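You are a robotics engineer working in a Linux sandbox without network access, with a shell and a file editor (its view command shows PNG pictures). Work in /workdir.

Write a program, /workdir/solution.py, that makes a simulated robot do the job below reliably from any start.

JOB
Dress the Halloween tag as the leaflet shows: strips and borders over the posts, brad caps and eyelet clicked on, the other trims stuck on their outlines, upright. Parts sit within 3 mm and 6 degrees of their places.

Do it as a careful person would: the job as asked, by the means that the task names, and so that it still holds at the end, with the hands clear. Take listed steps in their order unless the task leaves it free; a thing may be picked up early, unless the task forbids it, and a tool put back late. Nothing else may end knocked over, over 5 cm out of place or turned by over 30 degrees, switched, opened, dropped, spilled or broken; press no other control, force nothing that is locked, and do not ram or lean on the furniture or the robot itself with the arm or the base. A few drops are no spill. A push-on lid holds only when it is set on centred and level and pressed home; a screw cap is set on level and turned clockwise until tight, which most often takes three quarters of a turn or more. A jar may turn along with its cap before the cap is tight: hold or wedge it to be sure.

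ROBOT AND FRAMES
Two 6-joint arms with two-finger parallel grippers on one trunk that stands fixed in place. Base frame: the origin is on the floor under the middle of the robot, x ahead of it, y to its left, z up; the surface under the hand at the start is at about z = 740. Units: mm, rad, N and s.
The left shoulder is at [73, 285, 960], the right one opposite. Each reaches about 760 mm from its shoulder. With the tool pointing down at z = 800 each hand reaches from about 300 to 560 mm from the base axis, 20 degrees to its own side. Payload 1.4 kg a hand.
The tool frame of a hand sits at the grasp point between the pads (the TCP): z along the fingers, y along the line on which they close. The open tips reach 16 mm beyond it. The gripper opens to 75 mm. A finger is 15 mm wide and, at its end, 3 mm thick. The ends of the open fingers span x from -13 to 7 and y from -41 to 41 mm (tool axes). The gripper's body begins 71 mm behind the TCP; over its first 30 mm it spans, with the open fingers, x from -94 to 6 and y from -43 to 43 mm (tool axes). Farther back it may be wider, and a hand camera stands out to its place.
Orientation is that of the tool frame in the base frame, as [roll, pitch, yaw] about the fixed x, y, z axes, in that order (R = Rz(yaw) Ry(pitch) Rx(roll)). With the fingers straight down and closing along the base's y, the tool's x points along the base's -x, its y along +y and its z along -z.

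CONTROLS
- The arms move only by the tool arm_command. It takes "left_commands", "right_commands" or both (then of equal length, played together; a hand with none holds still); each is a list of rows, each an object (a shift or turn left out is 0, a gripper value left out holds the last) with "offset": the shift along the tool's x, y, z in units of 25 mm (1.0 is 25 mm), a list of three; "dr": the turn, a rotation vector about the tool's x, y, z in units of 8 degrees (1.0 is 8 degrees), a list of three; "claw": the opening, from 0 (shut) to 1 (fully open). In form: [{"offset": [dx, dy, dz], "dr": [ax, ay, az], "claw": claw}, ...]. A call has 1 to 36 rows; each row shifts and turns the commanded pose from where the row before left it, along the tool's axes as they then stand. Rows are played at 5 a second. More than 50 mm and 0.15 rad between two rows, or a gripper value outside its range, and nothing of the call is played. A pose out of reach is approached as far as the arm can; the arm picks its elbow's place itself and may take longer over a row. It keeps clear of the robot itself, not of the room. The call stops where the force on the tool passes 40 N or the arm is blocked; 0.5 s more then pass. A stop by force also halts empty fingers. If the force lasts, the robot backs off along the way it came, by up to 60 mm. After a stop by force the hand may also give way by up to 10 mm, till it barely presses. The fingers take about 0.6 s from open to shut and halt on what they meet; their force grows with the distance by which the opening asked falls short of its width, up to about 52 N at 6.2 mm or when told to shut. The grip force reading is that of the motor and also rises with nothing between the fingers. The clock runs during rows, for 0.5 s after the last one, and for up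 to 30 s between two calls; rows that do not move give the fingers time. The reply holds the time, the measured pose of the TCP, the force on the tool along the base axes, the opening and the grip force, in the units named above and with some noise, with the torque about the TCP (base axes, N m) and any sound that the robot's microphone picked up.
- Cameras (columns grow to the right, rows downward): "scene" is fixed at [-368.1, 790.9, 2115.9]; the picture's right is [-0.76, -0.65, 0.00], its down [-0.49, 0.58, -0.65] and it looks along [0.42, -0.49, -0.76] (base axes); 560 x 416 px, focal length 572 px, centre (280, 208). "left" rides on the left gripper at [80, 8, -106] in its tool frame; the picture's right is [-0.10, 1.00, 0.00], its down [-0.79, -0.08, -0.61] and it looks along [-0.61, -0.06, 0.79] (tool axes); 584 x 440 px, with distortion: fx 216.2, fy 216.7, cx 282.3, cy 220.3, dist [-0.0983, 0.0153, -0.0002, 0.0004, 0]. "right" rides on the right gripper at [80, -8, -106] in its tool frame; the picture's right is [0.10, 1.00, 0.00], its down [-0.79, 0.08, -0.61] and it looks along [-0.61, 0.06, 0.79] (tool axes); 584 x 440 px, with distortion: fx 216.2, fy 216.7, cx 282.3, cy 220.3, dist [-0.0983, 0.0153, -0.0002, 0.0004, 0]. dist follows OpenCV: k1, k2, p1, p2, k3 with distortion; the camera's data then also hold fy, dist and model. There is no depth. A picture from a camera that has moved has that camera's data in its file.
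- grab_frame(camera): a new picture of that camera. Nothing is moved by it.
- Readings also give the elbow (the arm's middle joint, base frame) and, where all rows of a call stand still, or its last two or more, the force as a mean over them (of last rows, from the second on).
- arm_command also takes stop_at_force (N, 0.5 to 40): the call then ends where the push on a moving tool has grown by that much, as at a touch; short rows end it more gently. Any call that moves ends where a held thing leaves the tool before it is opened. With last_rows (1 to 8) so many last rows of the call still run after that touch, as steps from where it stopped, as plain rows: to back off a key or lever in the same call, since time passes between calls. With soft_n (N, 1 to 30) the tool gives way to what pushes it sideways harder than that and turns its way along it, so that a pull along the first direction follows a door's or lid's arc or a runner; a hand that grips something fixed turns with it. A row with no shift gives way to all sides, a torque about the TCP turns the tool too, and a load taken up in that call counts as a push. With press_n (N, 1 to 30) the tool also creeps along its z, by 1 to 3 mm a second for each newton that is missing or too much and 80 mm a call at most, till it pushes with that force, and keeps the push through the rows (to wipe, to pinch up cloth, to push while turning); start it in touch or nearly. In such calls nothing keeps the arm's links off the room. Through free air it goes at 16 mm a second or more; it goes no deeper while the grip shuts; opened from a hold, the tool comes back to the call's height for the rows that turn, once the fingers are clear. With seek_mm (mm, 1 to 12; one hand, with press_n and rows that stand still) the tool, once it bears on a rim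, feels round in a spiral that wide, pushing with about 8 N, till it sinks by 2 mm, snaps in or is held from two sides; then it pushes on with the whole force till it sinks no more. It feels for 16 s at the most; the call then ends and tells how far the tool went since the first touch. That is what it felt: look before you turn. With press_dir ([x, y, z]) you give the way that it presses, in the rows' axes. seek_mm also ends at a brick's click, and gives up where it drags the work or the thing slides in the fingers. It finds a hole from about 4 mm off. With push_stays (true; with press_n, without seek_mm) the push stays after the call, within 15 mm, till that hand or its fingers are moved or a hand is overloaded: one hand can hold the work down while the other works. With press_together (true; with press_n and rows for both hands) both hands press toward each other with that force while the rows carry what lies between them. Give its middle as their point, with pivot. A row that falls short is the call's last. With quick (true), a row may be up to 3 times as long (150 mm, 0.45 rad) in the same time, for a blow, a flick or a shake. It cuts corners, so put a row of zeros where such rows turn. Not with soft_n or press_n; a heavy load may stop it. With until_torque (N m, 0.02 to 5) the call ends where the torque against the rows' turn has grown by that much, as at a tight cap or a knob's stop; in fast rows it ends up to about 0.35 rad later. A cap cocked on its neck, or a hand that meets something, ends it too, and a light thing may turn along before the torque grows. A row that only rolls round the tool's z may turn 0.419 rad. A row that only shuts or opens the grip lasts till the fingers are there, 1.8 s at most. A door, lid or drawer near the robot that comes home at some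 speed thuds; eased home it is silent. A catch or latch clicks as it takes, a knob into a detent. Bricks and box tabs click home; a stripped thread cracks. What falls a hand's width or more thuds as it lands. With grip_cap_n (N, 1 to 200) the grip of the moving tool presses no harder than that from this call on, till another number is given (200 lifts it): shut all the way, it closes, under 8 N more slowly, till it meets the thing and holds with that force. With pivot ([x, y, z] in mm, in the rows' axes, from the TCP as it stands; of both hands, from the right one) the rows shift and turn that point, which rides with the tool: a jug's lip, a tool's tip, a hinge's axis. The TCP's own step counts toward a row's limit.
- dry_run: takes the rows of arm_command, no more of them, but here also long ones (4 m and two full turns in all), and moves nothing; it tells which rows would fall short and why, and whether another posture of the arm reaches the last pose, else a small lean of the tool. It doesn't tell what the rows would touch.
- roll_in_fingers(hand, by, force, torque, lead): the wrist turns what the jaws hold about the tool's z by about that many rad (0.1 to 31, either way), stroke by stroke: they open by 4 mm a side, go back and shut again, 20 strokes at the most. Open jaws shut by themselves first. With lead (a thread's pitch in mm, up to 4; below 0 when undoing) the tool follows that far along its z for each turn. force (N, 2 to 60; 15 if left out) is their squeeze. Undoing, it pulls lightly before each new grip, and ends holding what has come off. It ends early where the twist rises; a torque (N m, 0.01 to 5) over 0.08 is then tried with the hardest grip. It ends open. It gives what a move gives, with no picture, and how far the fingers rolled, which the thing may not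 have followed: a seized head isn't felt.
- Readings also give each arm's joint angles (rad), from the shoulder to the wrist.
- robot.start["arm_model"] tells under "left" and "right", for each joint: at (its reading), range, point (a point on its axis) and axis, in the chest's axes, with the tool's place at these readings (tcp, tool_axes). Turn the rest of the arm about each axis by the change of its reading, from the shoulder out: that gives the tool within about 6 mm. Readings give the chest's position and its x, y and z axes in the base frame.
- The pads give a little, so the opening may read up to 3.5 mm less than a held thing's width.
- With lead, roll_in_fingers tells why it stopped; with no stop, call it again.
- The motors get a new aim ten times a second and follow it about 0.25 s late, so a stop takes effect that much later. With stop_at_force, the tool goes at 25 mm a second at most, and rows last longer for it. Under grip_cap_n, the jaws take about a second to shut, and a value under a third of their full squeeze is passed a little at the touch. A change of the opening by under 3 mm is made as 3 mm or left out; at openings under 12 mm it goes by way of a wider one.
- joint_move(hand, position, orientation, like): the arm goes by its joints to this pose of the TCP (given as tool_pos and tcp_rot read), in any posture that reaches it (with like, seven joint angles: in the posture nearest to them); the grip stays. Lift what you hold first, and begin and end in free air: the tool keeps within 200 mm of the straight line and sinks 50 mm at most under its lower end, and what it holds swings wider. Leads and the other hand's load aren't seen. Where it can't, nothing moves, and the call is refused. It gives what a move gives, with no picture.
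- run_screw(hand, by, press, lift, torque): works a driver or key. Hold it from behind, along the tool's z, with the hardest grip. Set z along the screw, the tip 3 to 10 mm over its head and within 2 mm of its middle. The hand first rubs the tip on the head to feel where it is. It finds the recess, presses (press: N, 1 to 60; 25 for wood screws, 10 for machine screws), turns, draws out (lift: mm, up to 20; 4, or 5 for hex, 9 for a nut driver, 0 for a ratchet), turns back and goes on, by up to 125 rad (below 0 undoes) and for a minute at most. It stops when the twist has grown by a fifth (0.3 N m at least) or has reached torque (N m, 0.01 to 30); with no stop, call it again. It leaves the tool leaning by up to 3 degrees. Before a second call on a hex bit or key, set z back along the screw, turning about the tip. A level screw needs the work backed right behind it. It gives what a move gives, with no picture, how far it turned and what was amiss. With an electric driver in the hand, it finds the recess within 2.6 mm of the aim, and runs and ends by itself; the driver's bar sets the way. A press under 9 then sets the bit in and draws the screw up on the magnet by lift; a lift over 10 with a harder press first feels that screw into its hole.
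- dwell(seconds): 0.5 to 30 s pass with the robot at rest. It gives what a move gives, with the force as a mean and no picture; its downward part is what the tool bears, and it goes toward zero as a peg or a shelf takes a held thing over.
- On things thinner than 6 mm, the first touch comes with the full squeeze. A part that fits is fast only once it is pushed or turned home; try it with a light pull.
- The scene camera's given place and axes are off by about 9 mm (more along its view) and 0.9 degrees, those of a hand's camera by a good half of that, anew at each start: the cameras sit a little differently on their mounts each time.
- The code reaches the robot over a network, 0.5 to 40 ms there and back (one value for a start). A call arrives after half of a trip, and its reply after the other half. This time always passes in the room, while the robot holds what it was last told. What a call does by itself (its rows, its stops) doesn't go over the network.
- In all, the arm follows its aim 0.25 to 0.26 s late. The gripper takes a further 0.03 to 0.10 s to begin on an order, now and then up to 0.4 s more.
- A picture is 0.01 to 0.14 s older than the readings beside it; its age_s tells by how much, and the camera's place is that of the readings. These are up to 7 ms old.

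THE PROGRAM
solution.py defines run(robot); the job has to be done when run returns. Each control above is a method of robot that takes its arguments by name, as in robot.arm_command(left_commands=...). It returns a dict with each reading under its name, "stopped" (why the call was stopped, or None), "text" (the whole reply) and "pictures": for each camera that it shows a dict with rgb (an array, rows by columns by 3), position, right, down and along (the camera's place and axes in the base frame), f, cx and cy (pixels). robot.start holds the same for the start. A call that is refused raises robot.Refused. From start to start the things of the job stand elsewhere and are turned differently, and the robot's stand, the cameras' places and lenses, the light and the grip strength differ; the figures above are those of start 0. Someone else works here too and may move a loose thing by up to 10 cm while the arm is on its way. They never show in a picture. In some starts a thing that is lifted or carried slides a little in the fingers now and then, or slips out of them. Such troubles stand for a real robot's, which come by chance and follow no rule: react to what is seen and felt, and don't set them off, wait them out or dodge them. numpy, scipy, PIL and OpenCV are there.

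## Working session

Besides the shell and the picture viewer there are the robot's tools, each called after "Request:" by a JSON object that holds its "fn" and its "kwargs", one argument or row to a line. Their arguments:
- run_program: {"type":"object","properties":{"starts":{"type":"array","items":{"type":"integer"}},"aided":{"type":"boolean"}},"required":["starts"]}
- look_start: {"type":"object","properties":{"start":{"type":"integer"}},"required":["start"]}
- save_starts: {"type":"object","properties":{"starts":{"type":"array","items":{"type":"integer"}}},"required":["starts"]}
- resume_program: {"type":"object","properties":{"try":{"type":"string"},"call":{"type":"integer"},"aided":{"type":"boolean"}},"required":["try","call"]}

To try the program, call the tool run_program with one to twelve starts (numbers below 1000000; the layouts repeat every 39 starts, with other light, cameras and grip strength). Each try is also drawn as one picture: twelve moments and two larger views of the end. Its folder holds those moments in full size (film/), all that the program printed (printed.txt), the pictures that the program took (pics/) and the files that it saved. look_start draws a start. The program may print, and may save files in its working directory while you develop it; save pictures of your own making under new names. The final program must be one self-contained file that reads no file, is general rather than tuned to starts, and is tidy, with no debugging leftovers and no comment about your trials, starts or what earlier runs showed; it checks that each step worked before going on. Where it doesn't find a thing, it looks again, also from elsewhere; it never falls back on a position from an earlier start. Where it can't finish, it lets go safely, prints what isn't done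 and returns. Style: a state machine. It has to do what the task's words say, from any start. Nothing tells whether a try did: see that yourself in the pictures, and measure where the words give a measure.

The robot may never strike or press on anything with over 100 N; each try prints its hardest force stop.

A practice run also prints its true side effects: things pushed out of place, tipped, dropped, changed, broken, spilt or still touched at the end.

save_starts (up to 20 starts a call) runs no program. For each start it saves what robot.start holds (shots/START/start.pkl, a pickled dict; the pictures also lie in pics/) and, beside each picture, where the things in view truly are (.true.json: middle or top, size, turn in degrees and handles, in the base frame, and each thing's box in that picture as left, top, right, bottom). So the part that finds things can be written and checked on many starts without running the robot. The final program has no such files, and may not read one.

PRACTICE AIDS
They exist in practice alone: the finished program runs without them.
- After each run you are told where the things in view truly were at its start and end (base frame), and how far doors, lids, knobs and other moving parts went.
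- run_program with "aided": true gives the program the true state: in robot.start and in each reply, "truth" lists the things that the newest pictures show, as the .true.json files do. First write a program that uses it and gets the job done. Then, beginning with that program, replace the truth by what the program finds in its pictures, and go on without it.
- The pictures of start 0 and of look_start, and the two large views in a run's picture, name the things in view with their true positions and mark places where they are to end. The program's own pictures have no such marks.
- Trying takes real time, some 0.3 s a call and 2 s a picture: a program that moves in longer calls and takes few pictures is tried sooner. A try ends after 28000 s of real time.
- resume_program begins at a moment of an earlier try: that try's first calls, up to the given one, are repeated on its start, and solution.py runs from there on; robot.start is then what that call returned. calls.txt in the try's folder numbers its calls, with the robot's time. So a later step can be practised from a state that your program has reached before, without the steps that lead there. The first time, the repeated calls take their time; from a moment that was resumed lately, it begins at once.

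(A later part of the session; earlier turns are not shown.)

```bash
cd /workdir && cat src/c_vision.py && cat dev/trace.py dev/x3.py
```

```text
# ---------------------------------------------------------------- pictures and pose fitting

SAMPLES = np.arange(-6, 7)
STEP_FILTER = -SAMPLES * np.exp(-SAMPLES ** 2 / 4.5)
STEP_FILTER /= STEP_FILTER[:6].sum()
LINE_FILTER = (1 - SAMPLES ** 2 / 5) * np.exp(-SAMPLES ** 2 / 10)
LINE_FILTER = (LINE_FILTER - LINE_FILTER.mean()) / 2.5
DISC = cv2.getStructuringElement(cv2.MORPH_ELLIPSE, (5, 5))
SOFT, BLOOM = 1.3, 0.4      # pixels: how much more hues are blurred, and how far edges may seem to grow
LUMA = np.float32([0.299, 0.587, 0.114])
BOARD_HUE = np.array([0.32, 0.43])
BOARD_SPOTS = np.array([(x, y, BOARD_Z) for x in range(-170, 141, 20) for y in range(-320, 321, 20) if abs(y) > 120 or x < -130])


@dataclass
class Fit:
    pose: np.ndarray        # in the tag's frame
    cov: np.ndarray         # in the thing's own axes
    score: float            # share of the probes in view that found their edge
    count: int              # how many did
    weakest: float = 0.0    # that share among those that face along x, or along y

    @property
    def sure(self):
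        return self.score > 0.45 and self.weakest > 0.35 and self.count >= 15


class View:
    """One picture of a hand camera, with the camera's place and what stands in its way."""

    def __init__(self, picture):
        self.rgb = np.asarray(picture["rgb"], np.float32)
        self.focal = np.array([picture["f"], picture.get("fy", picture["f"])])
        self.centre = np.array([picture["cx"], picture["cy"]]) - 0.5
        self.dist = np.array(picture.get("dist", np.zeros(5)), float)
        self.pose, self.anchored = np.eye(4), False     # anchored: the tag has told the pose
        self.hand, self.things = [], []                 # bodies with their poses

    def heed(self, things):
        self.things = things

    def project(self, points):
        local = carry(inv(self.pose), points)
        xy = local[..., :2] / np.maximum(local[..., 2:], 1.0)
        x, y = xy[..., :1], xy[..., 1:]
        r2 = np.minimum(x * x + y * y, 9)
        k1, k2, p1, p2, k3 = self.dist
        xy = xy * (1 + r2 * (k1 + r2 * (k2 + r2 * k3)))
        xy += np.concatenate([2 * p1 * x * y + p2 * (r2 + 2 * x * x), 2 * p2 * x * y + p1 * (r2 + 2 * y * y)], -1)
        return np.where(local[..., 2:] > 5, xy * self.focal + self.centre, -1e4)

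    def rays(self, pixels):
        matrix = np.array([[self.focal[0], 0, self.centre[0]], [0, self.focal[1], self.centre[1]], [0, 0, 1]])
        xy = cv2.undistortPointsIter(np.reshape(pixels, (-1, 1, 2)).astype(float), matrix, self.dist,
                                     None, None, (3, 20, 1e-6)).reshape(-1, 2)
        return unit(at_height(xy, 1) @ self.pose[:3, :3].T)

    def on_plane(self, pixels, z):
        eye, rays = self.pose[:3, 3], self.rays(pixels)
        return eye + rays * ((z - eye[2]) / np.minimum(rays[:, 2], -1e-3))[:, None]

    def reach(self, pose, mm):
        """How many pixels to search for a thing that may be so far from this pose."""
        point = pose[:3, 3]
        return np.clip(mm * np.linalg.norm(self.project(point + np.eye(3)) - self.project(point), ord=2), 2.5, 9)

    def layers(self):
        """The colours, and what must be added to make the brightness as blurred as the camera makes the hues."""
        luma = self.rgb @ LUMA
        return np.dstack([self.rgb, cv2.GaussianBlur(luma, (0, 0), SOFT) - luma])

    def sample(self, pixels, soft=False):
        pixels = np.asarray(pixels, np.float32)
        values = cv2.remap(self.layers, pixels.reshape(len(pixels), -1, 2), None, cv2.INTER_CUBIC,
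                           borderMode=cv2.BORDER_REPLICATE).reshape(*pixels.shape[:-1], 4)
        return values[..., :3] + values[..., 3:] * soft

    def sees(self, points, margin=1.0):
        pixels = self.project(points)
        seen = (pixels > 4).all(1) & (pixels < np.array(self.rgb.shape[1::-1]) - 5).all(1)
        eye = self.pose[:3, 3]
        rays = unit(points - eye)
        for solid, pose in self.hand + self.things:
            toward = carry(pose, solid.centre) - eye
            near = seen & ((rays @ toward) ** 2 > toward @ toward - (solid.radius + 2 * margin) ** 2)
            if near.any():
                back = inv(pose)
                seen[near] = ~solid.hides(carry(back, eye), carry(back, points[near]), margin)
        return seen

    def silhouette(self, solid, pose):
        """Probes round the outline that a convex body shows."""
        pixels = self.project(carry(pose, solid.corners))
        local = carry(inv(self.pose) @ pose, solid.corners)
        if (local[:, 2] < 5).any():
            return NO_PROBES
        order = cv2.convexHull((local[:, :2] / local[:, 2:]).astype(np.float32), returnPoints=False).ravel()
        order = np.r_[order, order[0]]
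        corners = solid.corners[order]
        run = np.r_[0, np.cumsum(np.linalg.norm(np.diff(pixels[order], axis=0), axis=1))]
        count = int(np.clip(run[-1] / 3, 16, 160))
        marks = (np.arange(count) + 0.5) / count * run[-1]
        points = np.stack([np.interp(marks, run, corners[:, k]) for k in range(3)], 1)
        along = unit(np.diff(corners, axis=0))[np.searchsorted(run, marks) - 1]
        outward = unit(np.cross(along, points - carry(inv(pose), self.pose[:3, 3])))
        return probe_rows(points, along, outward, solid.tint)

    def probes(self, shape, pose):
        """The shape's probes that this picture should show."""
        eye = carry(inv(pose), self.pose[:3, 3])
        rim = shape.rim.copy()
        rim[((eye - rim[:, :3]) * rim[:, 6:9]).sum(1) > 0, 2] = shape.foot
        groups = [rim, shape.marks[shape.marks[:, 2] < eye[2]] if shape.facing_up else shape.marks]
        if eye[2] < -0.35 * norm(eye):
            groups.append(shape.beneath)
        for solid in shape.solids:
            rows = self.silhouette(solid, pose)
            for other in shape.solids:
                if other is not solid:
                    rows = rows[~other.hides(eye, rows[:, :3], 0.3 if other.tint is solid.tint else -0.3)]
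            groups.append(rows)
        rows = np.concatenate(groups)
        return rows[self.sees(carry(pose, rows[:, :3]))] if len(rows) else rows

    def measure(self, rows, pose, reach):
        """Look for each probe's edge across its line, up to reach pixels away.

        Gives the offsets in pixels, their rates of change with the pose and with the blooming
        of edges, the contrasts, and which probes were fit to be used.
        """
        points, turn = carry(pose, rows[:, :3]), pose[:3, :3]
        pixels = self.project(points)
        rate = np.stack([self.project(points + 0.05 * axis) - pixels for axis in turn.T], -1) / 0.05
        along = unit(np.einsum("nij,nj->ni", rate, rows[:, 3:6]))
        across = np.c_[along[:, 1], -along[:, 0]]
        scale = np.einsum("ni,nij,nj->n", across, rate, rows[:, 6:9])
        across *= np.sign(scale)[:, None]
        width, room = rows[:, 12] * abs(scale), rows[:, 13] * abs(scale)
        pitch = np.maximum(np.maximum(0.5, width / 5), reach / 12)
        half = int(math.ceil(reach / max(0.5, reach / 12))) + 1
        offsets = np.arange(-half - 6, half + 7) * pitch[:, None]
        line = pixels[:, None] + offsets[..., None] * across[:, None]
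        hue_only = abs(rows[:, 9:12].sum(1))[:, None, None] < 0.1
        profile = sum(self.sample(line + side * along[:, None], hue_only) for side in (-0.8, 0, 0.8)) / 3 + 12
        signal = np.log(np.maximum(profile, 1)) if reach > 3 else profile / profile.mean(1, keepdims=True)
        windows = np.lib.stride_tricks.sliding_window_view(signal, 13, 1)
        change = np.einsum("nsck,nk->nsc", windows, np.where(rows[:, 12:13] > 0, LINE_FILTER, STEP_FILTER))
        answer = np.einsum("nsc,nc->ns", change, rows[:, 9:12])
        glare = profile[:, 6:-6].min(2).max(1) > 205
        either = np.maximum(answer, change.mean(2) * 0.7)
        answer = np.where((glare & (rows[:, 9] > 0))[:, None], either, answer)
        left, middle, right, offsets = answer[:, :-2], answer[:, 1:-1], answer[:, 2:], offsets[:, 7:-7]
        peaks = (middle >= left) & (middle > right) & (abs(offsets) <= np.minimum(reach + 0.5, room)[:, None])
        merit = np.where(peaks, middle * np.exp(-0.5 * (offsets / reach) ** 2), -1)
        pick = np.arange(len(rows)), merit.argmax(1)
        bend = np.minimum(left[pick] - 2 * middle[pick] + right[pick], -1e-9)
        offset = offsets[pick] + pitch * np.clip(0.5 * (left[pick] - right[pick]) / bend, -1, 1)
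        gradient = np.einsum("ni,nij->nj", across, rate)
        usable = room >= min(reach, 8)
        contrast = np.where((merit[pick] > 0) & usable, middle[pick], 0)
        return offset, np.c_[gradient, np.cross(rows[:, :3], gradient), width == 0], contrast, usable

    def fit(self, shape, guess, cov, reach=5.0, start=None):
        """Move a shape from its guessed pose, with that covariance, onto its edges in the picture."""
        pose, prior = guess if start is None else start, np.linalg.inv(block_diag(cov, BLOOM ** 2))
        reaches = np.geomspace(reach, 1.5, 2 + int(2.2 * math.log(reach / 1.5)))
        for reach in reaches:
            rows = self.probes(shape, pose)
            if len(rows) < 6:
                return Fit(guess, cov, 0.0, 0)
            offset, rate, contrast, usable = self.measure(rows, pose, reach)
            trust = np.clip(contrast / shape.contrast - 0.5, 0, 1)
            moved, step = np.r_[untwist(inv(guess) @ pose), 0], np.zeros(7)
            for slack in np.geomspace(reach, max(0.3, reach / 6), 5):
                miss = offset - rate @ step
                weight = trust / (1 + (miss / slack) ** 2) ** 2
                weight *= min(1, 60 / (weight.sum() + 1e-9)) / max(0.35, reach / 5) ** 2
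                known = prior + rate.T @ (rate * weight[:, None])
                step = np.linalg.solve(known, rate.T @ (weight * offset) - prior @ moved)
            pose = pose @ twist(step[:6])
        found = (abs(offset - rate @ step) < 0.8) & (contrast > shape.contrast * 0.7)
        facing = rows[:, 6:8] ** 2
        return Fit(pose, np.linalg.inv(known)[:6, :6], found.sum() / max(usable.sum(), 1), int(found.sum()),
                   ((found @ facing + 1) / (usable @ facing + 1)).min())

    def best_fit(self, shape, guess, cov, reach):
        """The best of the fits from the guess and from poses that are a little off it."""
        def merit(fit):
            moved = untwist(inv(guess) @ fit.pose)
            return (fit.score + fit.weakest / 2) * min(fit.count, 30) - 0.25 * moved @ np.linalg.solve(cov, moved)

        points, steps = self.probes(shape, guess)[:, :3], 1.2 * np.linalg.cholesky(cov).T
        pixels, starts = self.project(carry(guess, points)), [guess]
        for start in (guess @ twist(step) for step in (*steps, *-steps)):
            starts += [start] * bool((abs(self.project(carry(start, points)) - pixels) > 2).any())
        return max([self.fit(shape, guess, cov, reach), *(self.fit(shape, guess, cov, 2.3, start) for start in starts)], key=merit)

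    def section(self, plane, half, step):
        """A square of the x-y plane of this pose as a picture in log colour, and where it is in view."""
        count = 4 * int(half / step / 4 + 1)
        axis = np.arange(-count, count + 1, 4) * step
        coarse = carry(plane, at_height(np.stack(np.meshgrid(axis, axis, indexing="ij"), -1).reshape(-1, 2), 0))
        layers = np.c_[self.project(coarse), self.sees(coarse, 2.0)].reshape(len(axis), -1, 3).astype(np.float32)
        layers = cv2.warpAffine(layers, np.eye(2, 3) * 4, (2 * count + 1,) * 2)
        return np.log(np.maximum(self.sample(layers[..., :2]), 0) + 12), layers[..., 2] > 0.99

    def shadow(self, plane, size, step, bodies):
        """The cells of such a section in which these bodies show."""
        mask, back = np.zeros((size, size), np.uint8), inv(plane)
        eye = carry(back, self.pose[:3, 3])
        for corners in bodies:
            corners = carry(back, corners)
            cells = (eye + (corners - eye) / np.maximum(1 - corners[:, 2:] / eye[2], 0.05))[:, :2] / step + size // 2
            cv2.fillConvexPoly(mask, cv2.convexHull(np.round(cells[:, ::-1] * 8).astype(np.int32)), 1, shift=3)
        return mask

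    def scan(self, shape, centre, half, z, yaws, step=1.25, count=3):
        """Likely poses of a flat shape that lies at height z, up to half away from the centre."""
        rows = np.r_[shape.marks, shape.rim]
        rows = rows[::1 + len(rows) // 130]
        border = int(np.linalg.norm(rows[:, :2], axis=1).max() / step) + 2
        image, seen = self.section(flat(*centre[:2], z + rows[:, 2].max()), half + border * step, step)
        size = len(image) - 2 * border

        @functools.lru_cache(None)
        def slopes(tint):
            level = cv2.GaussianBlur(image @ np.float32(tint), (0, 0), 0.8)
            return np.gradient(level)

        @functools.lru_cache(None)
        def answer(tint, heading):
            along_x, along_y = slopes(tint)
            steep = np.hypot(along_x, along_y) + 1e-6
            facing = -(along_x * math.cos(heading * math.pi / 8) + along_y * math.sin(heading * math.pi / 8)) / steep
            value = np.maximum(facing, 0) ** 4 * np.minimum(steep / (0.3 * shape.contrast), 1) ** 2
            return np.where(seen, cv2.dilate(value, np.ones((3, 3))), np.float32(0.4))

        scores = np.zeros((len(yaws), size, size), np.float32)
        for score, yaw in zip(scores, yaws):
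            cells = np.round(rows[:, :3] @ rot(EZ * yaw).T / step).astype(int) + border
            headings = np.round((np.arctan2(rows[:, 7], rows[:, 6]) + yaw) * 8 / math.pi).astype(int) % 16
            for (i, j, _), heading, tint in zip(cells, headings, rows[:, 9:12]):
                score += answer(tuple(tint), heading)[i:i + size, j:j + size]
        best, poses = cv2.GaussianBlur(scores.max(0), (0, 0), 0.7) / len(rows), []
        while len(poses) < count and best.max() > 0.5:
            i, j = np.unravel_index(best.argmax(), best.shape)
            poses.append(flat(*(centre[:2] + (np.array([i, j]) - size // 2) * step), z, yaws[scores[:, i, j].argmax()]))
            cv2.circle(best, (int(j), int(i)), int(12 / step), 0, -1)
        return poses

    def board_hue(self):
        points = BOARD_SPOTS[self.sees(BOARD_SPOTS, 3.0)]
        return np.median(-np.diff(np.log(self.sample(self.project(points)) + 12)), 0) if len(points) > 20 else BOARD_HUE

    def likeness(self, image, hue):
        """How far each cell of a section has this hue, from -1 to 1."""
        chroma, along = -np.diff(image) - self.board_hue, unit(hue) / norm(hue)
        return np.float32(np.clip((chroma @ along - 1.3 * abs(chroma @ (along[::-1] * (1, -1))) - 0.22) / 0.15, -1, 1))

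    def patches(self, known):
        """Small patches of each hue, off the bodies known to have it: the hue and a point on the line of sight."""
        plane, step, found = flat(0, -130, 0), 2.5, []
        image, seen = self.section(plane, 480, step)
        for hue, bodies in known.items():
            free = cv2.dilate(self.shadow(plane, len(image), step, bodies), np.ones((3, 3))) == 0
            mask = cv2.morphologyEx(np.float32(seen & free & (self.likeness(image, hue) > 0.3)), cv2.MORPH_CLOSE, DISC)
            level = cv2.GaussianBlur(mask, (0, 0), 2.4) - cv2.GaussianBlur(mask, (0, 0), 8)
            for cell in np.argwhere((level > 0.22) & (level == cv2.dilate(level, np.ones((7, 7))))):
                found.append((hue, carry(plane, (*(cell - len(image) // 2) * step, 0))))
        return found


class Portrait:
    """A square of a picture, faced straight on, that is compared with how round parts would look there."""

    STEP, PLAY = 0.8, 9

    def __init__(self, view, point, hue, pale_bodies):
        toward = unit(view.pose[:3, 3] - point)
        across = unit(np.cross(view.pose[:3, 1], toward))
        self.view, self.plane = view, frame(point, np.array([across, np.cross(toward, across), toward]).T)
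        image, seen = view.section(self.plane, 31, self.STEP)
        image, self.size = cv2.GaussianBlur(image, (0, 0), 0.7), len(image)
        middle = np.s_[self.size // 2 - 10:self.size // 2 + 11]
        self.share_seen = seen[middle, middle].mean()
        plain = seen & (view.shadow(self.plane, self.size, self.STEP, pale_bodies) == 0)
        yellow = image[..., 1] - image[..., 2]
        grey = plain * np.clip((np.percentile(yellow[plain] if plain.any() else yellow, 30) - yellow - 0.03) / 0.04, -1, 1)
        body = view.likeness(image, hue)
        spot = -body
        if hue == GOLD_HUE:
            hollow = cv2.morphologyEx(image[..., :2].mean(2), cv2.MORPH_BLACKHAT, np.ones((9, 9)))
            body, spot = cv2.morphologyEx(body, cv2.MORPH_CLOSE, DISC), 1 + 3 * np.clip((hollow - 0.2) / 0.2, -1, 1)
            spot = np.where(body > 0, spot, -2)
        self.evidence = np.float32(np.dstack([body, spot, 0.6 * grey]) * seen[..., None])

    def match(self, kind, turn):
        """The share of the part that is borne out when it is turned so, and where its middle then lies."""
        size, local = self.size - 2 * self.PLAY, self.plane[:3, :3].T @ turn
        solids = sorted(kind.shape.solids, key=lambda solid: (local @ solid.centre)[2])
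        layers = [(solid.corners, 2 * (solid.tint is GREY)) for solid in solids]
        spot = kind.shape.marks if local[2, 2] > 0.15 else kind.shape.beneath if local[2, 2] < -0.35 else NO_PROBES
        template = np.zeros((size, size, 3), np.uint8)
        for corners, layer in layers + [(spot[:, :3], 1)] * bool(len(spot)):
            cells = (corners - kind.middle) @ local[1::-1].T / self.STEP + size // 2
            cv2.fillConvexPoly(template, cv2.convexHull(np.round(cells * 8).astype(np.int32)), np.eye(3)[layer] * 255, cv2.LINE_AA, 3)
        template = cv2.erode(template, np.ones((2, 2))) / np.float32(255)
        scores = cv2.matchTemplate(self.evidence, template, cv2.TM_CCORR)
        cell = np.array(np.unravel_index(scores.argmax(), scores.shape))
        shift = (cell - self.PLAY + 0.5) * self.STEP
        return scores.max() * self.STEP ** 2 / (200 if kind.hue == GOLD_HUE else 420), carry(self.plane, (*shift, 0))


# ---- development wrapper
import os,re,sys,time,pickle,builtins,traceback
np.set_printoptions(precision=1,suppress=True,linewidth=220)
LOGF=open('trace.txt','w'); VIEWS=[]; SUM=[]; T0=time.time(); CTX={}
def log(*a): builtins.print(*a,file=LOGF,flush=True)
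def print(*a): log('!!',*a); SUM.append(' '.join(map(str,a))[:150])
def ytr(T):
    y=T[:3,1]; roll=math.asin(y[2]); yaw=math.atan2(-y[0],y[1]); M=(spin(2,yaw)@spin(0,roll)).T@T[:3,:3]; return '%d/%d/%d'%(round(yaw/DEG),round(math.atan2(M[0,2],-M[2,2])/DEG),round(roll/DEG))
def six(T): return untwist(T)*(1,1,1,57.3,57.3,57.3)
class Robo:
    def __init__(s,r): s.r=r; s.start=r.start; s.Refused=r.Refused; s.n=0; s.t=0; s.truth=None
    def __getattr__(s,name):
        def call(**k):
            if time.time()-T0>LIMIT: raise TimeoutError
            s.n+=1; t=time.time(); r=getattr(s.r,name)(**k)
            if r.get('truth') and name=='grab_frame': s.truth=r['truth']
            if name in('arm_command','joint_move'):
                dt=r['t']-s.t; s.t=r['t']; h=[l for l in r['text'].splitlines() if l.startswith('heard')]
                if h or r['stopped']: log('   call',s.n,h,r['stopped'])
                if time.time()-t>25*dt+20: log('   SLOW call',s.n,'%.0f s for %.1f'%(time.time()-t,dt))
            if name=='dry_run' and 'every row is in reach' not in r['text']: log('   dry',r['text'][:300])
            return r
        return call
def wrap(cls,name,after):
    f=getattr(cls,name)
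    def g(s,*a,**k):
        r=f(s,*a,**k); after(s,r,*a,**k); return r
    setattr(cls,name,g)
def truth_of(job,item):
    if not job.robot.truth or 'org' not in CTX: return ''
    T=[(norm(np.array(t['centre'])-CTX['org']-item.middle),t) for t in job.robot.truth if t['name'].split()[-1]==item.kind.name.split()[-1]]
    if not T: return ''
    t=min(T,key=first)[1]; mid=EZ*(11 if item.kind is EYELET else item.kind.height/2)
    return 'TRUE-est %s yaw %d tilt %d'%(np.array(t['centre'])-CTX['org']-carry(item.pose,mid),t['yaw'],t['tilt'])
def after_look(job,view,*a,**k):
    VIEWS.append(dict(n=job.robot.n,side=job.arm.side,state=CTX['state'],pose=view.pose.copy(),focal=view.focal,centre=view.centre,dist=view.dist,mount=job.arm.mount(),gap=job.arm.gap,tool=job.arm.pose,anchored=view.anchored,q=job.arm.q.copy(),errors=job.arm.errors.copy(),from_base=job.arm.from_base,given_mount=job.arm.given_mount,learn=(a[0] if a else k.get('learn',True)),
        items=[(i.kind.name,i.pose.copy(),i.placed) for i in job.bench.items],held=job.hold and job.item.kind.name,fits=[]))
    log('   look #%d %s tag=%s tool %s %s'%(job.robot.n,job.arm.side[0],CTX.get('tag'),job.arm.pose[:3,3],ytr(job.arm.pose)))
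wrap(Job,'look',after_look)
_st=Arm.see_tag
def see_tag(s,view,*a,**k):
    before=view.pose@inv(s.mount()); f=_st(s,view,*a,**k); d=carry(view.pose@inv(s.mount()),(0,0,TIP))-carry(before,(0,0,TIP))
    CTX['tag']=f and '%.2f/%d d%s'%(f.score,f.count,d); return f
Arm.see_tag=see_tag
def after_fit(b,f,view,item,cov,slack):
    if VIEWS: VIEWS[-1]['fits'].append((item.kind.name,f.pose.copy(),f.score,f.count))
    log('     fit %s %.2f/%.2f/%d moved %s -> %s lean %.1f yaw %.1f'%(item.kind.name,f.score,f.weakest,f.count,f.pose[:3,3]-item.pose[:3,3],f.pose[:3,3],lean_of(f.pose)/DEG,yaw_of(f.pose)/DEG))
wrap(Bench,'fit',after_fit)
wrap(Bench,'confirm',lambda b,r,view,item:log('     confirm',r,item.kind.name,item.pose[:3,3],'lean %.0f yaw %.0f'%(lean_of(item.pose)/DEG,(math.atan2(item.pose[1,2],item.pose[0,2]) if item.kind.round else yaw_of(item.pose))/DEG),truth_of(CTX['job'],item)))
wrap(Job,'see_hold',lambda j,r,*a,**k:log('     hold',r,six(j.hold.pose)[:3],'anchors',carry(j.item.pose,j.item.kind.anchors)[:2].ravel(),'gap',j.arm.gap,truth_of(j,j.item)))
wrap(Job,'fault',lambda j,r,view,place:log('     fault',place.kind.name,r and round(r,2),truth_of(j,place.item)))
_steer=Arm.steer
def steer(s,pose,points=FINGERTIP,*a):
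    n=s.robot.n; m=s.miss(pose,points); _steer(s,pose,points,*a); log('     steer %d: %s -> %s'%(s.robot.n-n,np.array(m),np.array(s.miss(pose,points))))
Arm.steer=steer
def state_wrap(name):
    f=getattr(Job,name)
    def g(j):
        CTX['state']=name; CTX['job']=j; x=''
        if name=='approach': p=j.plan; x='%s %s at %s %s gap %.0f cost %.1f to %s %s'%(j.item.kind.name,p.arm.side,p.pick.tool[:3,3],ytr(p.pick.tool),p.pick.gap,p.cost,p.place.fix.name,p.place.pose[:3,3])
        if name in('seat','lay'): x='goal %s %s open %.0f'%(j.goal[:3,3],ytr(j.goal@inv(j.hold.pose)),j.opening)
        if name=='choose': x=' '.join('%s(%d,%d,%d)'%(i.kind.name[:3],*i.pose[:2,3],lean_of(i.pose)/DEG) for i in j.bench.items if i.kind.round and not i.placed); x=x*(x!=CTX.get('x')); CTX['x']=x or CTX.get('x')
        log('[%d t%.0f r%.0f c%.0f] %s %s'%(j.robot.n,j.robot.t,time.time()-T0,time.process_time(),name.upper(),x)); return f(j)
    setattr(Job,name,g)
MOVES=[]
_play=Arm.play
def play(s,aims,gap=None,**k):
    d=dict(n=s.robot.n,side=s.side,q0=s.q.copy(),aim0=s.aim.copy(),aims=np.array(aims),state=CTX.get('state'),gap=s.gap,t0=s.robot.t); MOVES.append(d); t=time.time()
    try: _play(s,aims,gap,**k)
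    finally: d.update(q1=s.q.copy(),real=time.time()-t,t1=s.robot.t,force=s.reply[s.side+'_force'],stopped=s.reply.get('stopped'))
Arm.play=play
_choose=Job.choose
def choose(j):
    todo=[p for p in j.places if p.item is None]
    if todo and todo[0].tries>=DEVTRIES:
        print('DEV skip',todo[0].kind.name); j.places.remove(todo[0]); SKIPPED.append(todo[0].kind.name)
    return _choose(j)
Job.choose=choose; SKIPPED=[]; DEVTRIES=9
for st in State:
    if st is not State.DONE: state_wrap(st.name.lower())
LIMIT=2700
def run(robot):
    m=re.search(r'start(\d+)',os.getcwd()); sys.path.insert(0,'/workdir/tools')
    if m:
        from lay import ORG
        CTX['org']=ORG[int(m.group(1))%39]
    global STICKING
    job=Job(Robo(robot)); CTX['start']=int(m.group(1)) if m else 0
    STICKING=(12.,18.)[CTX['start']%2]
    if 'setup' in globals(): setup(job,CTX['start'])
    try: job.run()
    except TimeoutError: SUM.insert(0,'TIMEOUT')
    except Exception: log(traceback.format_exc()); SUM.append(traceback.format_exc()[-600:])
    finally:
        pickle.dump(VIEWS,open('views.pkl','wb')); pickle.dump(MOVES,open('moves.pkl','wb'))
        builtins.print('\n'.join([k+(' x%d'%SUM.count(k))*(SUM.count(k)>1) for k in dict.fromkeys(SUM)][:10])); builtins.print('calls %d sim %.0f real %.0f cpu %.0f'%(job.robot.n,job.robot.t,time.time()-T0,time.process_time()),'tries',[p.tries for p in job.places])
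LIMIT=600
def where(j,tag):
    v=j.look(); j.fault(v,j.place); t=[t for t in j.robot.truth if 'poison' in t['name']]
    print(tag,(j.item.pose-j.place.pose)[:3,3],t and (np.array(t[0]['centre'])-CTX['org']-j.place.pose[:3,3],t[0]['yaw']))
def tips(j,x,y,z): return frame((x,y,z+TIP),tool_turn(0))
def setup(job,start):
    global STICKING
    k=start//39
    job.places=[p for p in job.places if p.kind.name.startswith('poison')]
    STICKING=[12,0,0,5,0,0,20,8][k]; finger=[0,10,0,0,5,20,0,0][k]
    def check(j):
        arm=j.arm; where(j,'k%d laid'%k)
        j.move(arm,tips(j,-20,20.5,22),0); j.look()
        if finger:
            arm.glide(tips(j,-20,20.5,6),pitch=2); arm.push(FINGERTIP[0],np.array([.4,.8,1,1,1,.5,0])*finger); print('heard',[l for l in arm.reply['text'].splitlines() if 'heard' in l])
            arm.glide(tips(j,-20,20.5,12),tips(j,-20,20.5,22),pitch=3); where(j,'pressed')
        arm.glide(tips(j,-20,55,22),tips(j,-20,55,3),pitch=3); arm.steer(tips(j,-20,55,3)); out=[]
        for y in (44,40,36,32,26):
            arm.play([arm.joints_for(tips(j,-20,y,3))]*2); out.append('%.0f/%.0f'%(arm.pose[1,3],arm.reply[arm.side+'_force'][1]))
        print(' '.join(out))
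        arm.glide(tips(j,-20,50,3),tips(j,-20,50,25),tips(j,-40,20,30),pitch=4,gap=40); where(j,'shoved')
        return State.DONE
    Job.check=check
```

```bash
cd /workdir && nproc && ls runs | tail -15 && cat tools/lib.py tools/rp.py tools/t2.py tools/t3.py tools/m2.py tools/g1.py && grep -n -A14 "PRESS" runs/037_start37/trace.txt | head -120
```

```text
2
037_start22
037_start3
037_start30
037_start37
037_start5
037_start8
037_start9
038_start0
038_start117
038_start156
038_start195
038_start234
038_start273
038_start39
038_start78
import sys,glob,pickle,time
sys.path.insert(0,'/workdir/tools')
src=''.join(open(f).read() for f in sorted(glob.glob('/workdir/src/*.py')))
open('/workdir/tmp/_lib.py','w').write(src)
exec(compile(src,'/workdir/tmp/_lib.py','exec'))
np.set_printoptions(precision=2,suppress=True,linewidth=200)
def save(f,im): cv2.imwrite(f,np.clip(im,0,255).astype(np.uint8)[...,::-1] if im.ndim==3 else np.clip(im,0,255).astype(np.uint8))
def draw(view,items,s=3,crop=None,reach=1.5):
    im=cv2.resize(np.clip(view.rgb,0,255).astype(np.uint8),None,fx=s,fy=s,interpolation=cv2.INTER_CUBIC); allp=[]
    for shape,pose in items:
        rows=view.probes(shape,pose)
        if not len(rows): continue
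        off,_,con,us=view.measure(rows,pose,reach); px=view.project(carry(pose,rows[:,:3])); allp.append(px)
        for p,o,c,u in zip(px,off,con,us):
            col=(0,255,0) if abs(o)<.8 and c>shape.contrast*.7 else (255,0,0) if u else (0,128,255)
            cv2.circle(im,tuple(int(round(v)) for v in ((p+.5)*s-.5)*4),4,col,-1,cv2.LINE_AA,2)
    if crop is not None:
        if len(crop)==2:
            c=np.concatenate(allp).mean(0) if allp else (292,150); x0=int(np.clip(c[0]-crop[0]/2,0,584-crop[0])); y0=int(np.clip(c[1]-crop[1]/2,0,440-crop[1])); crop=(x0,y0,x0+crop[0],y0+crop[1])
        im=im[crop[1]*s:crop[3]*s,crop[0]*s:crop[2]*s].copy()
    return im
def sheet(f,ims,cols):
    h=max(i.shape[0] for i in ims); w=max(i.shape[1] for i in ims); rows=-(-len(ims)//cols); M=np.zeros((rows*h,cols*w,3),np.uint8)
    for k,i in enumerate(ims): M[k//cols*h:k//cols*h+i.shape[0],k%cols*w:k%cols*w+i.shape[1]]=np.clip(i,0,255)
    save(f,M)
def label(im,t):
    im=np.ascontiguousarray(im); cv2.putText(im,str(t),(3,13),0,.45,(0,0,0),3); cv2.putText(im,str(t),(3,13),0,.45,(0,255,255),1); return im
def given(d):
    U,_,V=np.linalg.svd(np.array([d['right'],d['down'],d['along']]).T); return frame(d['position'],U@V)
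def mkview(d):
    v=View(dict(rgb=d['rgb'],f=d['focal'][0],fy=d['focal'][1],cx=d['centre'][0]+.5,cy=d['centre'][1]+.5,dist=d['dist'])); v.pose=d['pose'].copy(); return v
gam=lambda im,g=.6:255*(np.clip(im,0,255)/255.)**g
big=lambda im,s:cv2.resize(np.asarray(im,np.float32),None,fx=s,fy=s,interpolation=cv2.INTER_CUBIC)
def planeview(v,origin,a,b,ra,rb,s,step=10,g=.6,marks=True):
    """columns along a (range ra), rows along b (range rb, increasing upward)"""
    A=np.arange(ra[0],ra[1],1/s); B=np.arange(rb[1],rb[0],-1/s)
    P=np.asarray(origin,float)+A[None,:,None]*np.asarray(a,float)+B[:,None,None]*np.asarray(b,float)
    m=np.ascontiguousarray(gam(v.sample(v.project(P)),g).astype(np.uint8))
    if marks: gridon(m,ra,rb,s,step)
    return m
def gridon(m,ra,rb,s,step=10):
    for x in range(-(-ra[0]//step)*step,ra[1],step):
        c=int(round((x-ra[0])*s)); cv2.putText(m,str(x),(c-8,10),0,.35,(0,255,255),1)
        for y in range(-(-rb[0]//step)*step,rb[1],step):
            r=int(round((rb[1]-y)*s)); cv2.drawMarker(m,(c,r),(0,255,255),0,3); cv2.putText(m,str(y),(1,r+4),0,.35,(0,255,255),1)
    return m
from lib import *
KINDS={k.name:k for k in (STRIP,BONES,PUMPKINS,CAT,BAT,POISON,VENOM,*ROSETTES,CAP,EYELET)}
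class Run:
    def __init__(s,name):
        s.dir=sorted(glob.glob(f'/workdir/runs/{name}*'))[0]; s.V=pickle.load(open(s.dir+'/views.pkl','rb'))
        P=[p for p in sorted(glob.glob(s.dir+'/pics/*.png'),key=lambda p:int(p.split('/')[-1].split('_')[0])) if '/000_' not in p]
        for v,p in zip(s.V,P): v['png']=p; assert v['side'] in p,(p,v['n'])
        s.N={v['n']:v for v in s.V}
    def view(s,n):
        d=s.N[n]; v=mkview(dict(d,rgb=cv2.imread(d['png'])[...,::-1])); v.anchored=d['anchored']
        v.tool=v.pose@inv(d['mount']); v.hand=hand_blockers(v.tool,d['gap']); v.d=d
        v.bench=Bench(); v.bench.items=[Item(KINDS[k],p.copy(),placed=pl) for k,p,pl in d['items']]
        return v
    def shown(s,n,scale=3,crop=None):
        v=s.view(n); f=v.d['fits']
        it=[(KINDS[k].shape,p) for k,p,sc,c in f[-1:]]
        return label(draw(v,it,scale,crop),'%d %s'%(n,v.d['state']))
def ytr(T):
    y=T[:3,1]; roll=math.asin(y[2]); yaw=math.atan2(-y[0],y[1]); M=(spin(2,yaw)@spin(0,roll)).T@T[:3,:3]; return '%d/%d/%d'%(round(yaw/DEG),round(math.atan2(M[0,2],-M[2,2])/DEG),round(roll/DEG))
import re,sys,glob
for f in sorted(glob.glob('/workdir/runs/%s*/trace.txt'%sys.argv[1])):
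    L=open(f).read().splitlines(); S=[(i,re.match(r'\[(\d+) t(\d+) r(\d+) c(\d+)\] (\w+) ?(.*)',l)) for i,l in enumerate(L)]; S=[(i,m) for i,m in S if m]
    print('==',f.split('/')[-2]); line=''; on=False
    for (i,a),(j,b) in zip(S,S[1:]+[(len(L),None)]):
        if a[5]=='APPROACH':
            if line: print(line)
            on=on or a[6].startswith(sys.argv[2] if len(sys.argv)>2 else 'cat'); line=('  %s r%s: '%(a[6][:6],a[3])) if on else ''
        if on and b and a[5] not in('CHOOSE',):
            dt=int(b[2])-int(a[2]); dr=int(b[3])-int(a[3]); line+='%s %d%s '%(a[5][:3].lower(),dt,'/%d*'%dr if dr>4*dt+8 else '')
            for l in L[i:j]:
                m=re.match(r'\s+fault .* ([\d.]+|None) (TRUE-est (\[.*\]))?',l)
                if m: line+='f=%s '%m[1]
    print(line)
from lib import *
np.set_printoptions(precision=1,suppress=True,linewidth=220,floatmode='fixed',sign=' ')
PL={p.kind.name:p for p in leaflet()}
for f in sorted(glob.glob('/workdir/runs/%s*/views.pkl'%sys.argv[1])):
    V=pickle.load(open(f,'rb')); M=pickle.load(open(f.replace('views','moves'),'rb')); print('==',f.split('/')[-2])
    for a,b in zip(V,V[1:]):
        if a['state']=='lay' and b['state']=='check' and a['fits']:
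            p=PL[a['held']].pose[:3,3]; sign=-1 if a['side']=='left' else 1
            ms=[m for m in M if a['n']<=m['n']<b['n'] and m['state'] in('lay','release')]
            hp=inv(links(sign,a['q'])[0]); 
            P=lambda q:carry(links(sign,q)[0],(0,0,TIP))
            s=' '.join(str((P(m['q1'])-P(a['q']))) for m in ms[:4])
            print('%-6s'%a['held'][:6],a['side'][0],'laid',a['fits'][-1][1][:3,3]-p,'lean %.1f'%(lean_of(a['fits'][-1][1])/DEG),'| push,rest,open,lift',s,'| check',(b['fits'][-1][1][:3,3]-p)[:2] if b['fits'] else None,'S' if ms[3]['real']>15 else '-')
from lib import *
np.set_printoptions(precision=1,suppress=True,linewidth=200)
for f in sorted(glob.glob('/workdir/runs/'+sys.argv[1]+'*/moves.pkl')):
    M=pickle.load(open(f,'rb'))
    for side in('left','right'):
        R=[[[],[]] for _ in range(6)]
        for d in M:
            if d['side']!=side or d['state'] in('lay','check','seat','click') or len(d['aims'])<4: continue
            A=d['aims']; A=A[:-1] if abs(A[-1]-A[-2]).max()<1e-9 else A
            if len(A)<4: continue
            for j in range(6):
                a,b=A[-1,j]-A[-2,j],A[-2,j]-A[-3,j]
                if a*b>0 and abs(a)>1e-3 and abs(a+b)>4e-3: R[j][int(a>0)].append((A[-1,j]-d['q1'][j])*1e3)
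        print(f[14:26],side[0],' | '.join(' '.join('%5.1f±%3.1f(%d)'%(np.mean(r),np.std(r),len(r)) if r else '     -      ' for r in Rj) for Rj in R))
exec(open('/workdir/tools/lib.py').read()); from lay import LAY,ORG
class Rb:
    def __init__(s,n): s.start=pickle.load(open(f'/workdir/shots/{n}/start.pkl','rb'))
def setup(n):
    rb=Rb(0); arms=[Arm(rb,'right'),Arm(rb,'left')]
    for a in arms: a.from_base=inv(frame(ORG[n])); a.parked=True
    B=Bench(); B.items=[Item(k,flat(x,y,3)) for k,x,y in STANDS]; G=B.ground()
    ros=sorted([t for t in LAY[n] if 'ros' in t['name']],key=lambda t:-t['centre'][1])
    for t in LAY[n]:
        c=np.array(t['centre'])-ORG[n]; lean=t['tilt']
        if 'ros' in t['name']:
            k=ROSETTES[[r is t for r in ros].index(True)]; st=min(((20,-170),(20,-230),(20,-290)),key=lambda s:norm(c[:2]-s)); d=c[:2]-st
            h=(0 if d[0]>0 else math.pi) if abs(d[0])>abs(d[1]) else math.pi/2*np.sign(d[1]); mid=6.5
        elif 'cap' in t['name']: k=CAP; h=math.pi; mid=6
        elif 'eye' in t['name']: k=EYELET; h=t['yaw']*DEG; mid=11
        else: continue
        R=tipped(lean,h); pose=frame(c-R@EZ*mid,R); pose[2,3]-=G.over(carry(pose,k.filling)); B.items.append(Item(k,pose))
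    return arms,B
def ytr(T):
    y=T[:3,1]; roll=math.asin(y[2]); yaw=math.atan2(-y[0],y[1]); M=(spin(2,yaw)@spin(0,roll)).T@T[:3,:3]; return '%d/%d/%d'%(round(yaw/DEG),round(math.atan2(M[0,2],-M[2,2])/DEG),round(roll/DEG))
if __name__=='__main__':
  V=len(sys.argv)>2
  for n in eval(sys.argv[1]):
    arms,B=setup(n); out=[]; t0=time.time(); slow=0
    for place in leaflet():
        for k in range(4):
            t1=time.time(); plan=None
            for it in sorted(B.loose(place.kind),key=lambda i:norm(i.middle-place.pose[:3,3])):
                P=Planner(arms,B,it); plan=P.plan(place)
                if plan: break
            slow=max(slow,time.time()-t1)
            if not plan: out.append('FAIL:'+place.kind.name); break
            put=P.put(plan.arm,plan.hold,plan.place); end=put.tool@plan.hold.pose
            txt='%s %s c%.1f %s>%s'%(place.kind.name[:4],plan.arm.side[0],plan.cost,ytr(plan.pick.tool),ytr(put.tool))
            if V: print(txt,'gaps',plan.pick.gap-plan.hold.width,put.gap-plan.hold.width,'costs %.1f %.1f %.1f'%(plan.hold.cost,plan.pick.cost,put.cost),'mid in tool',carry(plan.hold.pose,EZ*np.mean(place.kind.wall)),'end',end[:3,3],'lean %.0f'%(lean_of(end)/DEG),'t %.1f'%(time.time()-t1))
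            it.pose=plan.place.pose
            if plan.place is place:
                it.placed=True
                if plan.cost>9: out.append(txt)
                break
            out.append('via(%d,%d,%d) '%(*it.pose[:2,3],lean_of(it.pose)/DEG)+txt)
    print(n,ORG[n][:2],'t %.0f/%.1f'%(time.time()-t0,slow),' | '.join(out),flush=True)
371:[378 t486 r949 c22] PRESS 
372-[384 t499 r1089 c22] CHOOSE eye(-45,-163,91) ora(-39,-196,0) pur(34,-236,25) gre(20,-294,0) bra(-47,250,90)
373-[384 t499 r1089 c22] APPROACH bat left at [-126.3  230.    21.4] 0/28/0 gap 49 cost 5.4 to GLUE [ 48.7 -10.    5. ]
374-   look #387 l tag=0.66/169 d[ 0.8 -0.9  1. ] tool [-126.1  229.1   43.8] 0/22/0
375-     confirm True bat [-123.6  229.7    3.1] lean 0 yaw -0 TRUE-est [-0.4  0.3  0.4] yaw -90 tilt 0
376-[387 t506 r1098 c23] GRIP 
377-     steer 0: [1.1 2.2] -> [1.1 2.2]
378-     steer 1: [1.7 0.6] -> [0.7 0. ]
379-   look #391 l tag=0.73/108 d[1.1 0.1 0.4] tool [-125.6  230.4   21.4] 0/28/0
380-     fit bat 0.93/0.91/67 moved [-0.  -0.5  0.1] -> [-123.6  229.2    3.2] lean 1.1 yaw -0.2
381-     steer 0: [1.1 0.2] -> [1.1 0.2]
382-   look #395 l tag=0.75/155 d[0.6 0.5 0.3] tool [-124.2  230.1   44.5] 0/28/0
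383-     fit bat 0.81/0.79/54 moved [-1.5  0.  -0.4] -> [-123.5  230.1   25.9] lean 1.1 yaw -0.1
384-     hold True [ 8.2  0.1 16.7] anchors [-111.2  230.    25.6 -123.5  242.3   25.9] gap 34.2 TRUE-est [-0.6  1.  -0.4] yaw -90 tilt 1
385-[395 t516 r1111 c23] CARRY 
--
404:[411 t540 r1328 c24] PRESS 
405-[417 t550 r1474 c24] CHOOSE 
406-[417 t550 r1474 c25] APPROACH poison label right at [  93.9 -190.    21.4] 0/22/0 gap 50 cost 8.1 to NONE [-100. -100.   -5.]
407-   look #422 r tag=0.94/63 d[ 0.7 -1.   0.5] tool [  94.7 -192.    46. ] 0/22/0
408-     confirm True poison label [  95.5 -190.4    3. ] lean 0 yaw 0 TRUE-est [-0.5  0.4  0.5] yaw -90 tilt 0
409-[422 t560 r1484 c25] GRIP 
410-     steer 0: [0.2 3.3] -> [0.2 3.3]
411-     steer 2: [0.4 2.7] -> [0.3 0.3]
412-   look #427 r tag=0.84/54 d[0.1 0.  0.2] tool [  93.7 -190.4   20.8] 0/22/0
413-     fit poison label 0.97/0.96/77 moved [ 0.  -0.1 -0.1] -> [  95.5 -190.5    2.9] lean 0.8 yaw -0.3
414-     steer 0: [0.7 0.6] -> [0.7 0.6]
415-   look #431 r tag=0.92/65 d[-0.5 -0.  -0.7] tool [  92.2 -190.8   40.3] 0/22/0
416-     fit poison label 0.73/0.57/58 moved [2.7 0.  0.6] -> [  96.7 -190.8   23.2] lean 1.2 yaw -0.1
417-     hold True [ 2.1  0.  17.6] anchors [ 112.3 -190.8   22.8   96.7 -175.1   23.2] gap 36.5 TRUE-est [-1.8  0.8  0.3] yaw -90 tilt 0
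418-[431 t572 r1498 c25] CARRY 
--
459:[477 t638 r1856 c27] PRESS 
460-   SLOW call 481 65 s for 1.8
461-[483 t649 r2108 c27] CHOOSE 
462-[483 t649 r2108 c28] APPROACH venom label right at [  93.9 -270.    21.4] 0/22/0 gap 51 cost 8.0 to NONE [-100. -100.   -5.]
463-   look #488 r tag=None tool [  94.  -270.5   45.2] 0/22/0
464-     confirm True venom label [  94.  -270.2    3. ] lean 0 yaw 1 TRUE-est [1.  0.2 0.5] yaw -90 tilt 0
465-[488 t662 r2127 c28] GRIP 
466-     steer 0: [1.5 1. ] -> [1.5 1. ]
467-     steer 4: [0.5 1.7] -> [1.2 1.2]
468-   look #495 r tag=None tool [  91.6 -270.1   19.9] 1/22/0
469-     fit venom label 0.95/0.91/71 moved [ 0.6 -0.2  0. ] -> [  94.7 -270.4    3. ] lean 1.2 yaw 0.5
470-     steer 3: [2.1 1.5] -> [0.6 0.7]
471-   look #502 r tag=None tool [  93.  -270.1   42.8] 1/22/0
472-     fit venom label 0.49/0.49/30 moved [-1.1 -0.  -0.3] -> [  93.5 -270.1   24.9] lean 0.8 yaw 0.7
473-     fit venom label 0.56/0.50/34 moved [-1.9 -0.1 -0.6] -> [  92.7 -270.2   24.6] lean 3.8 yaw 0.9
```

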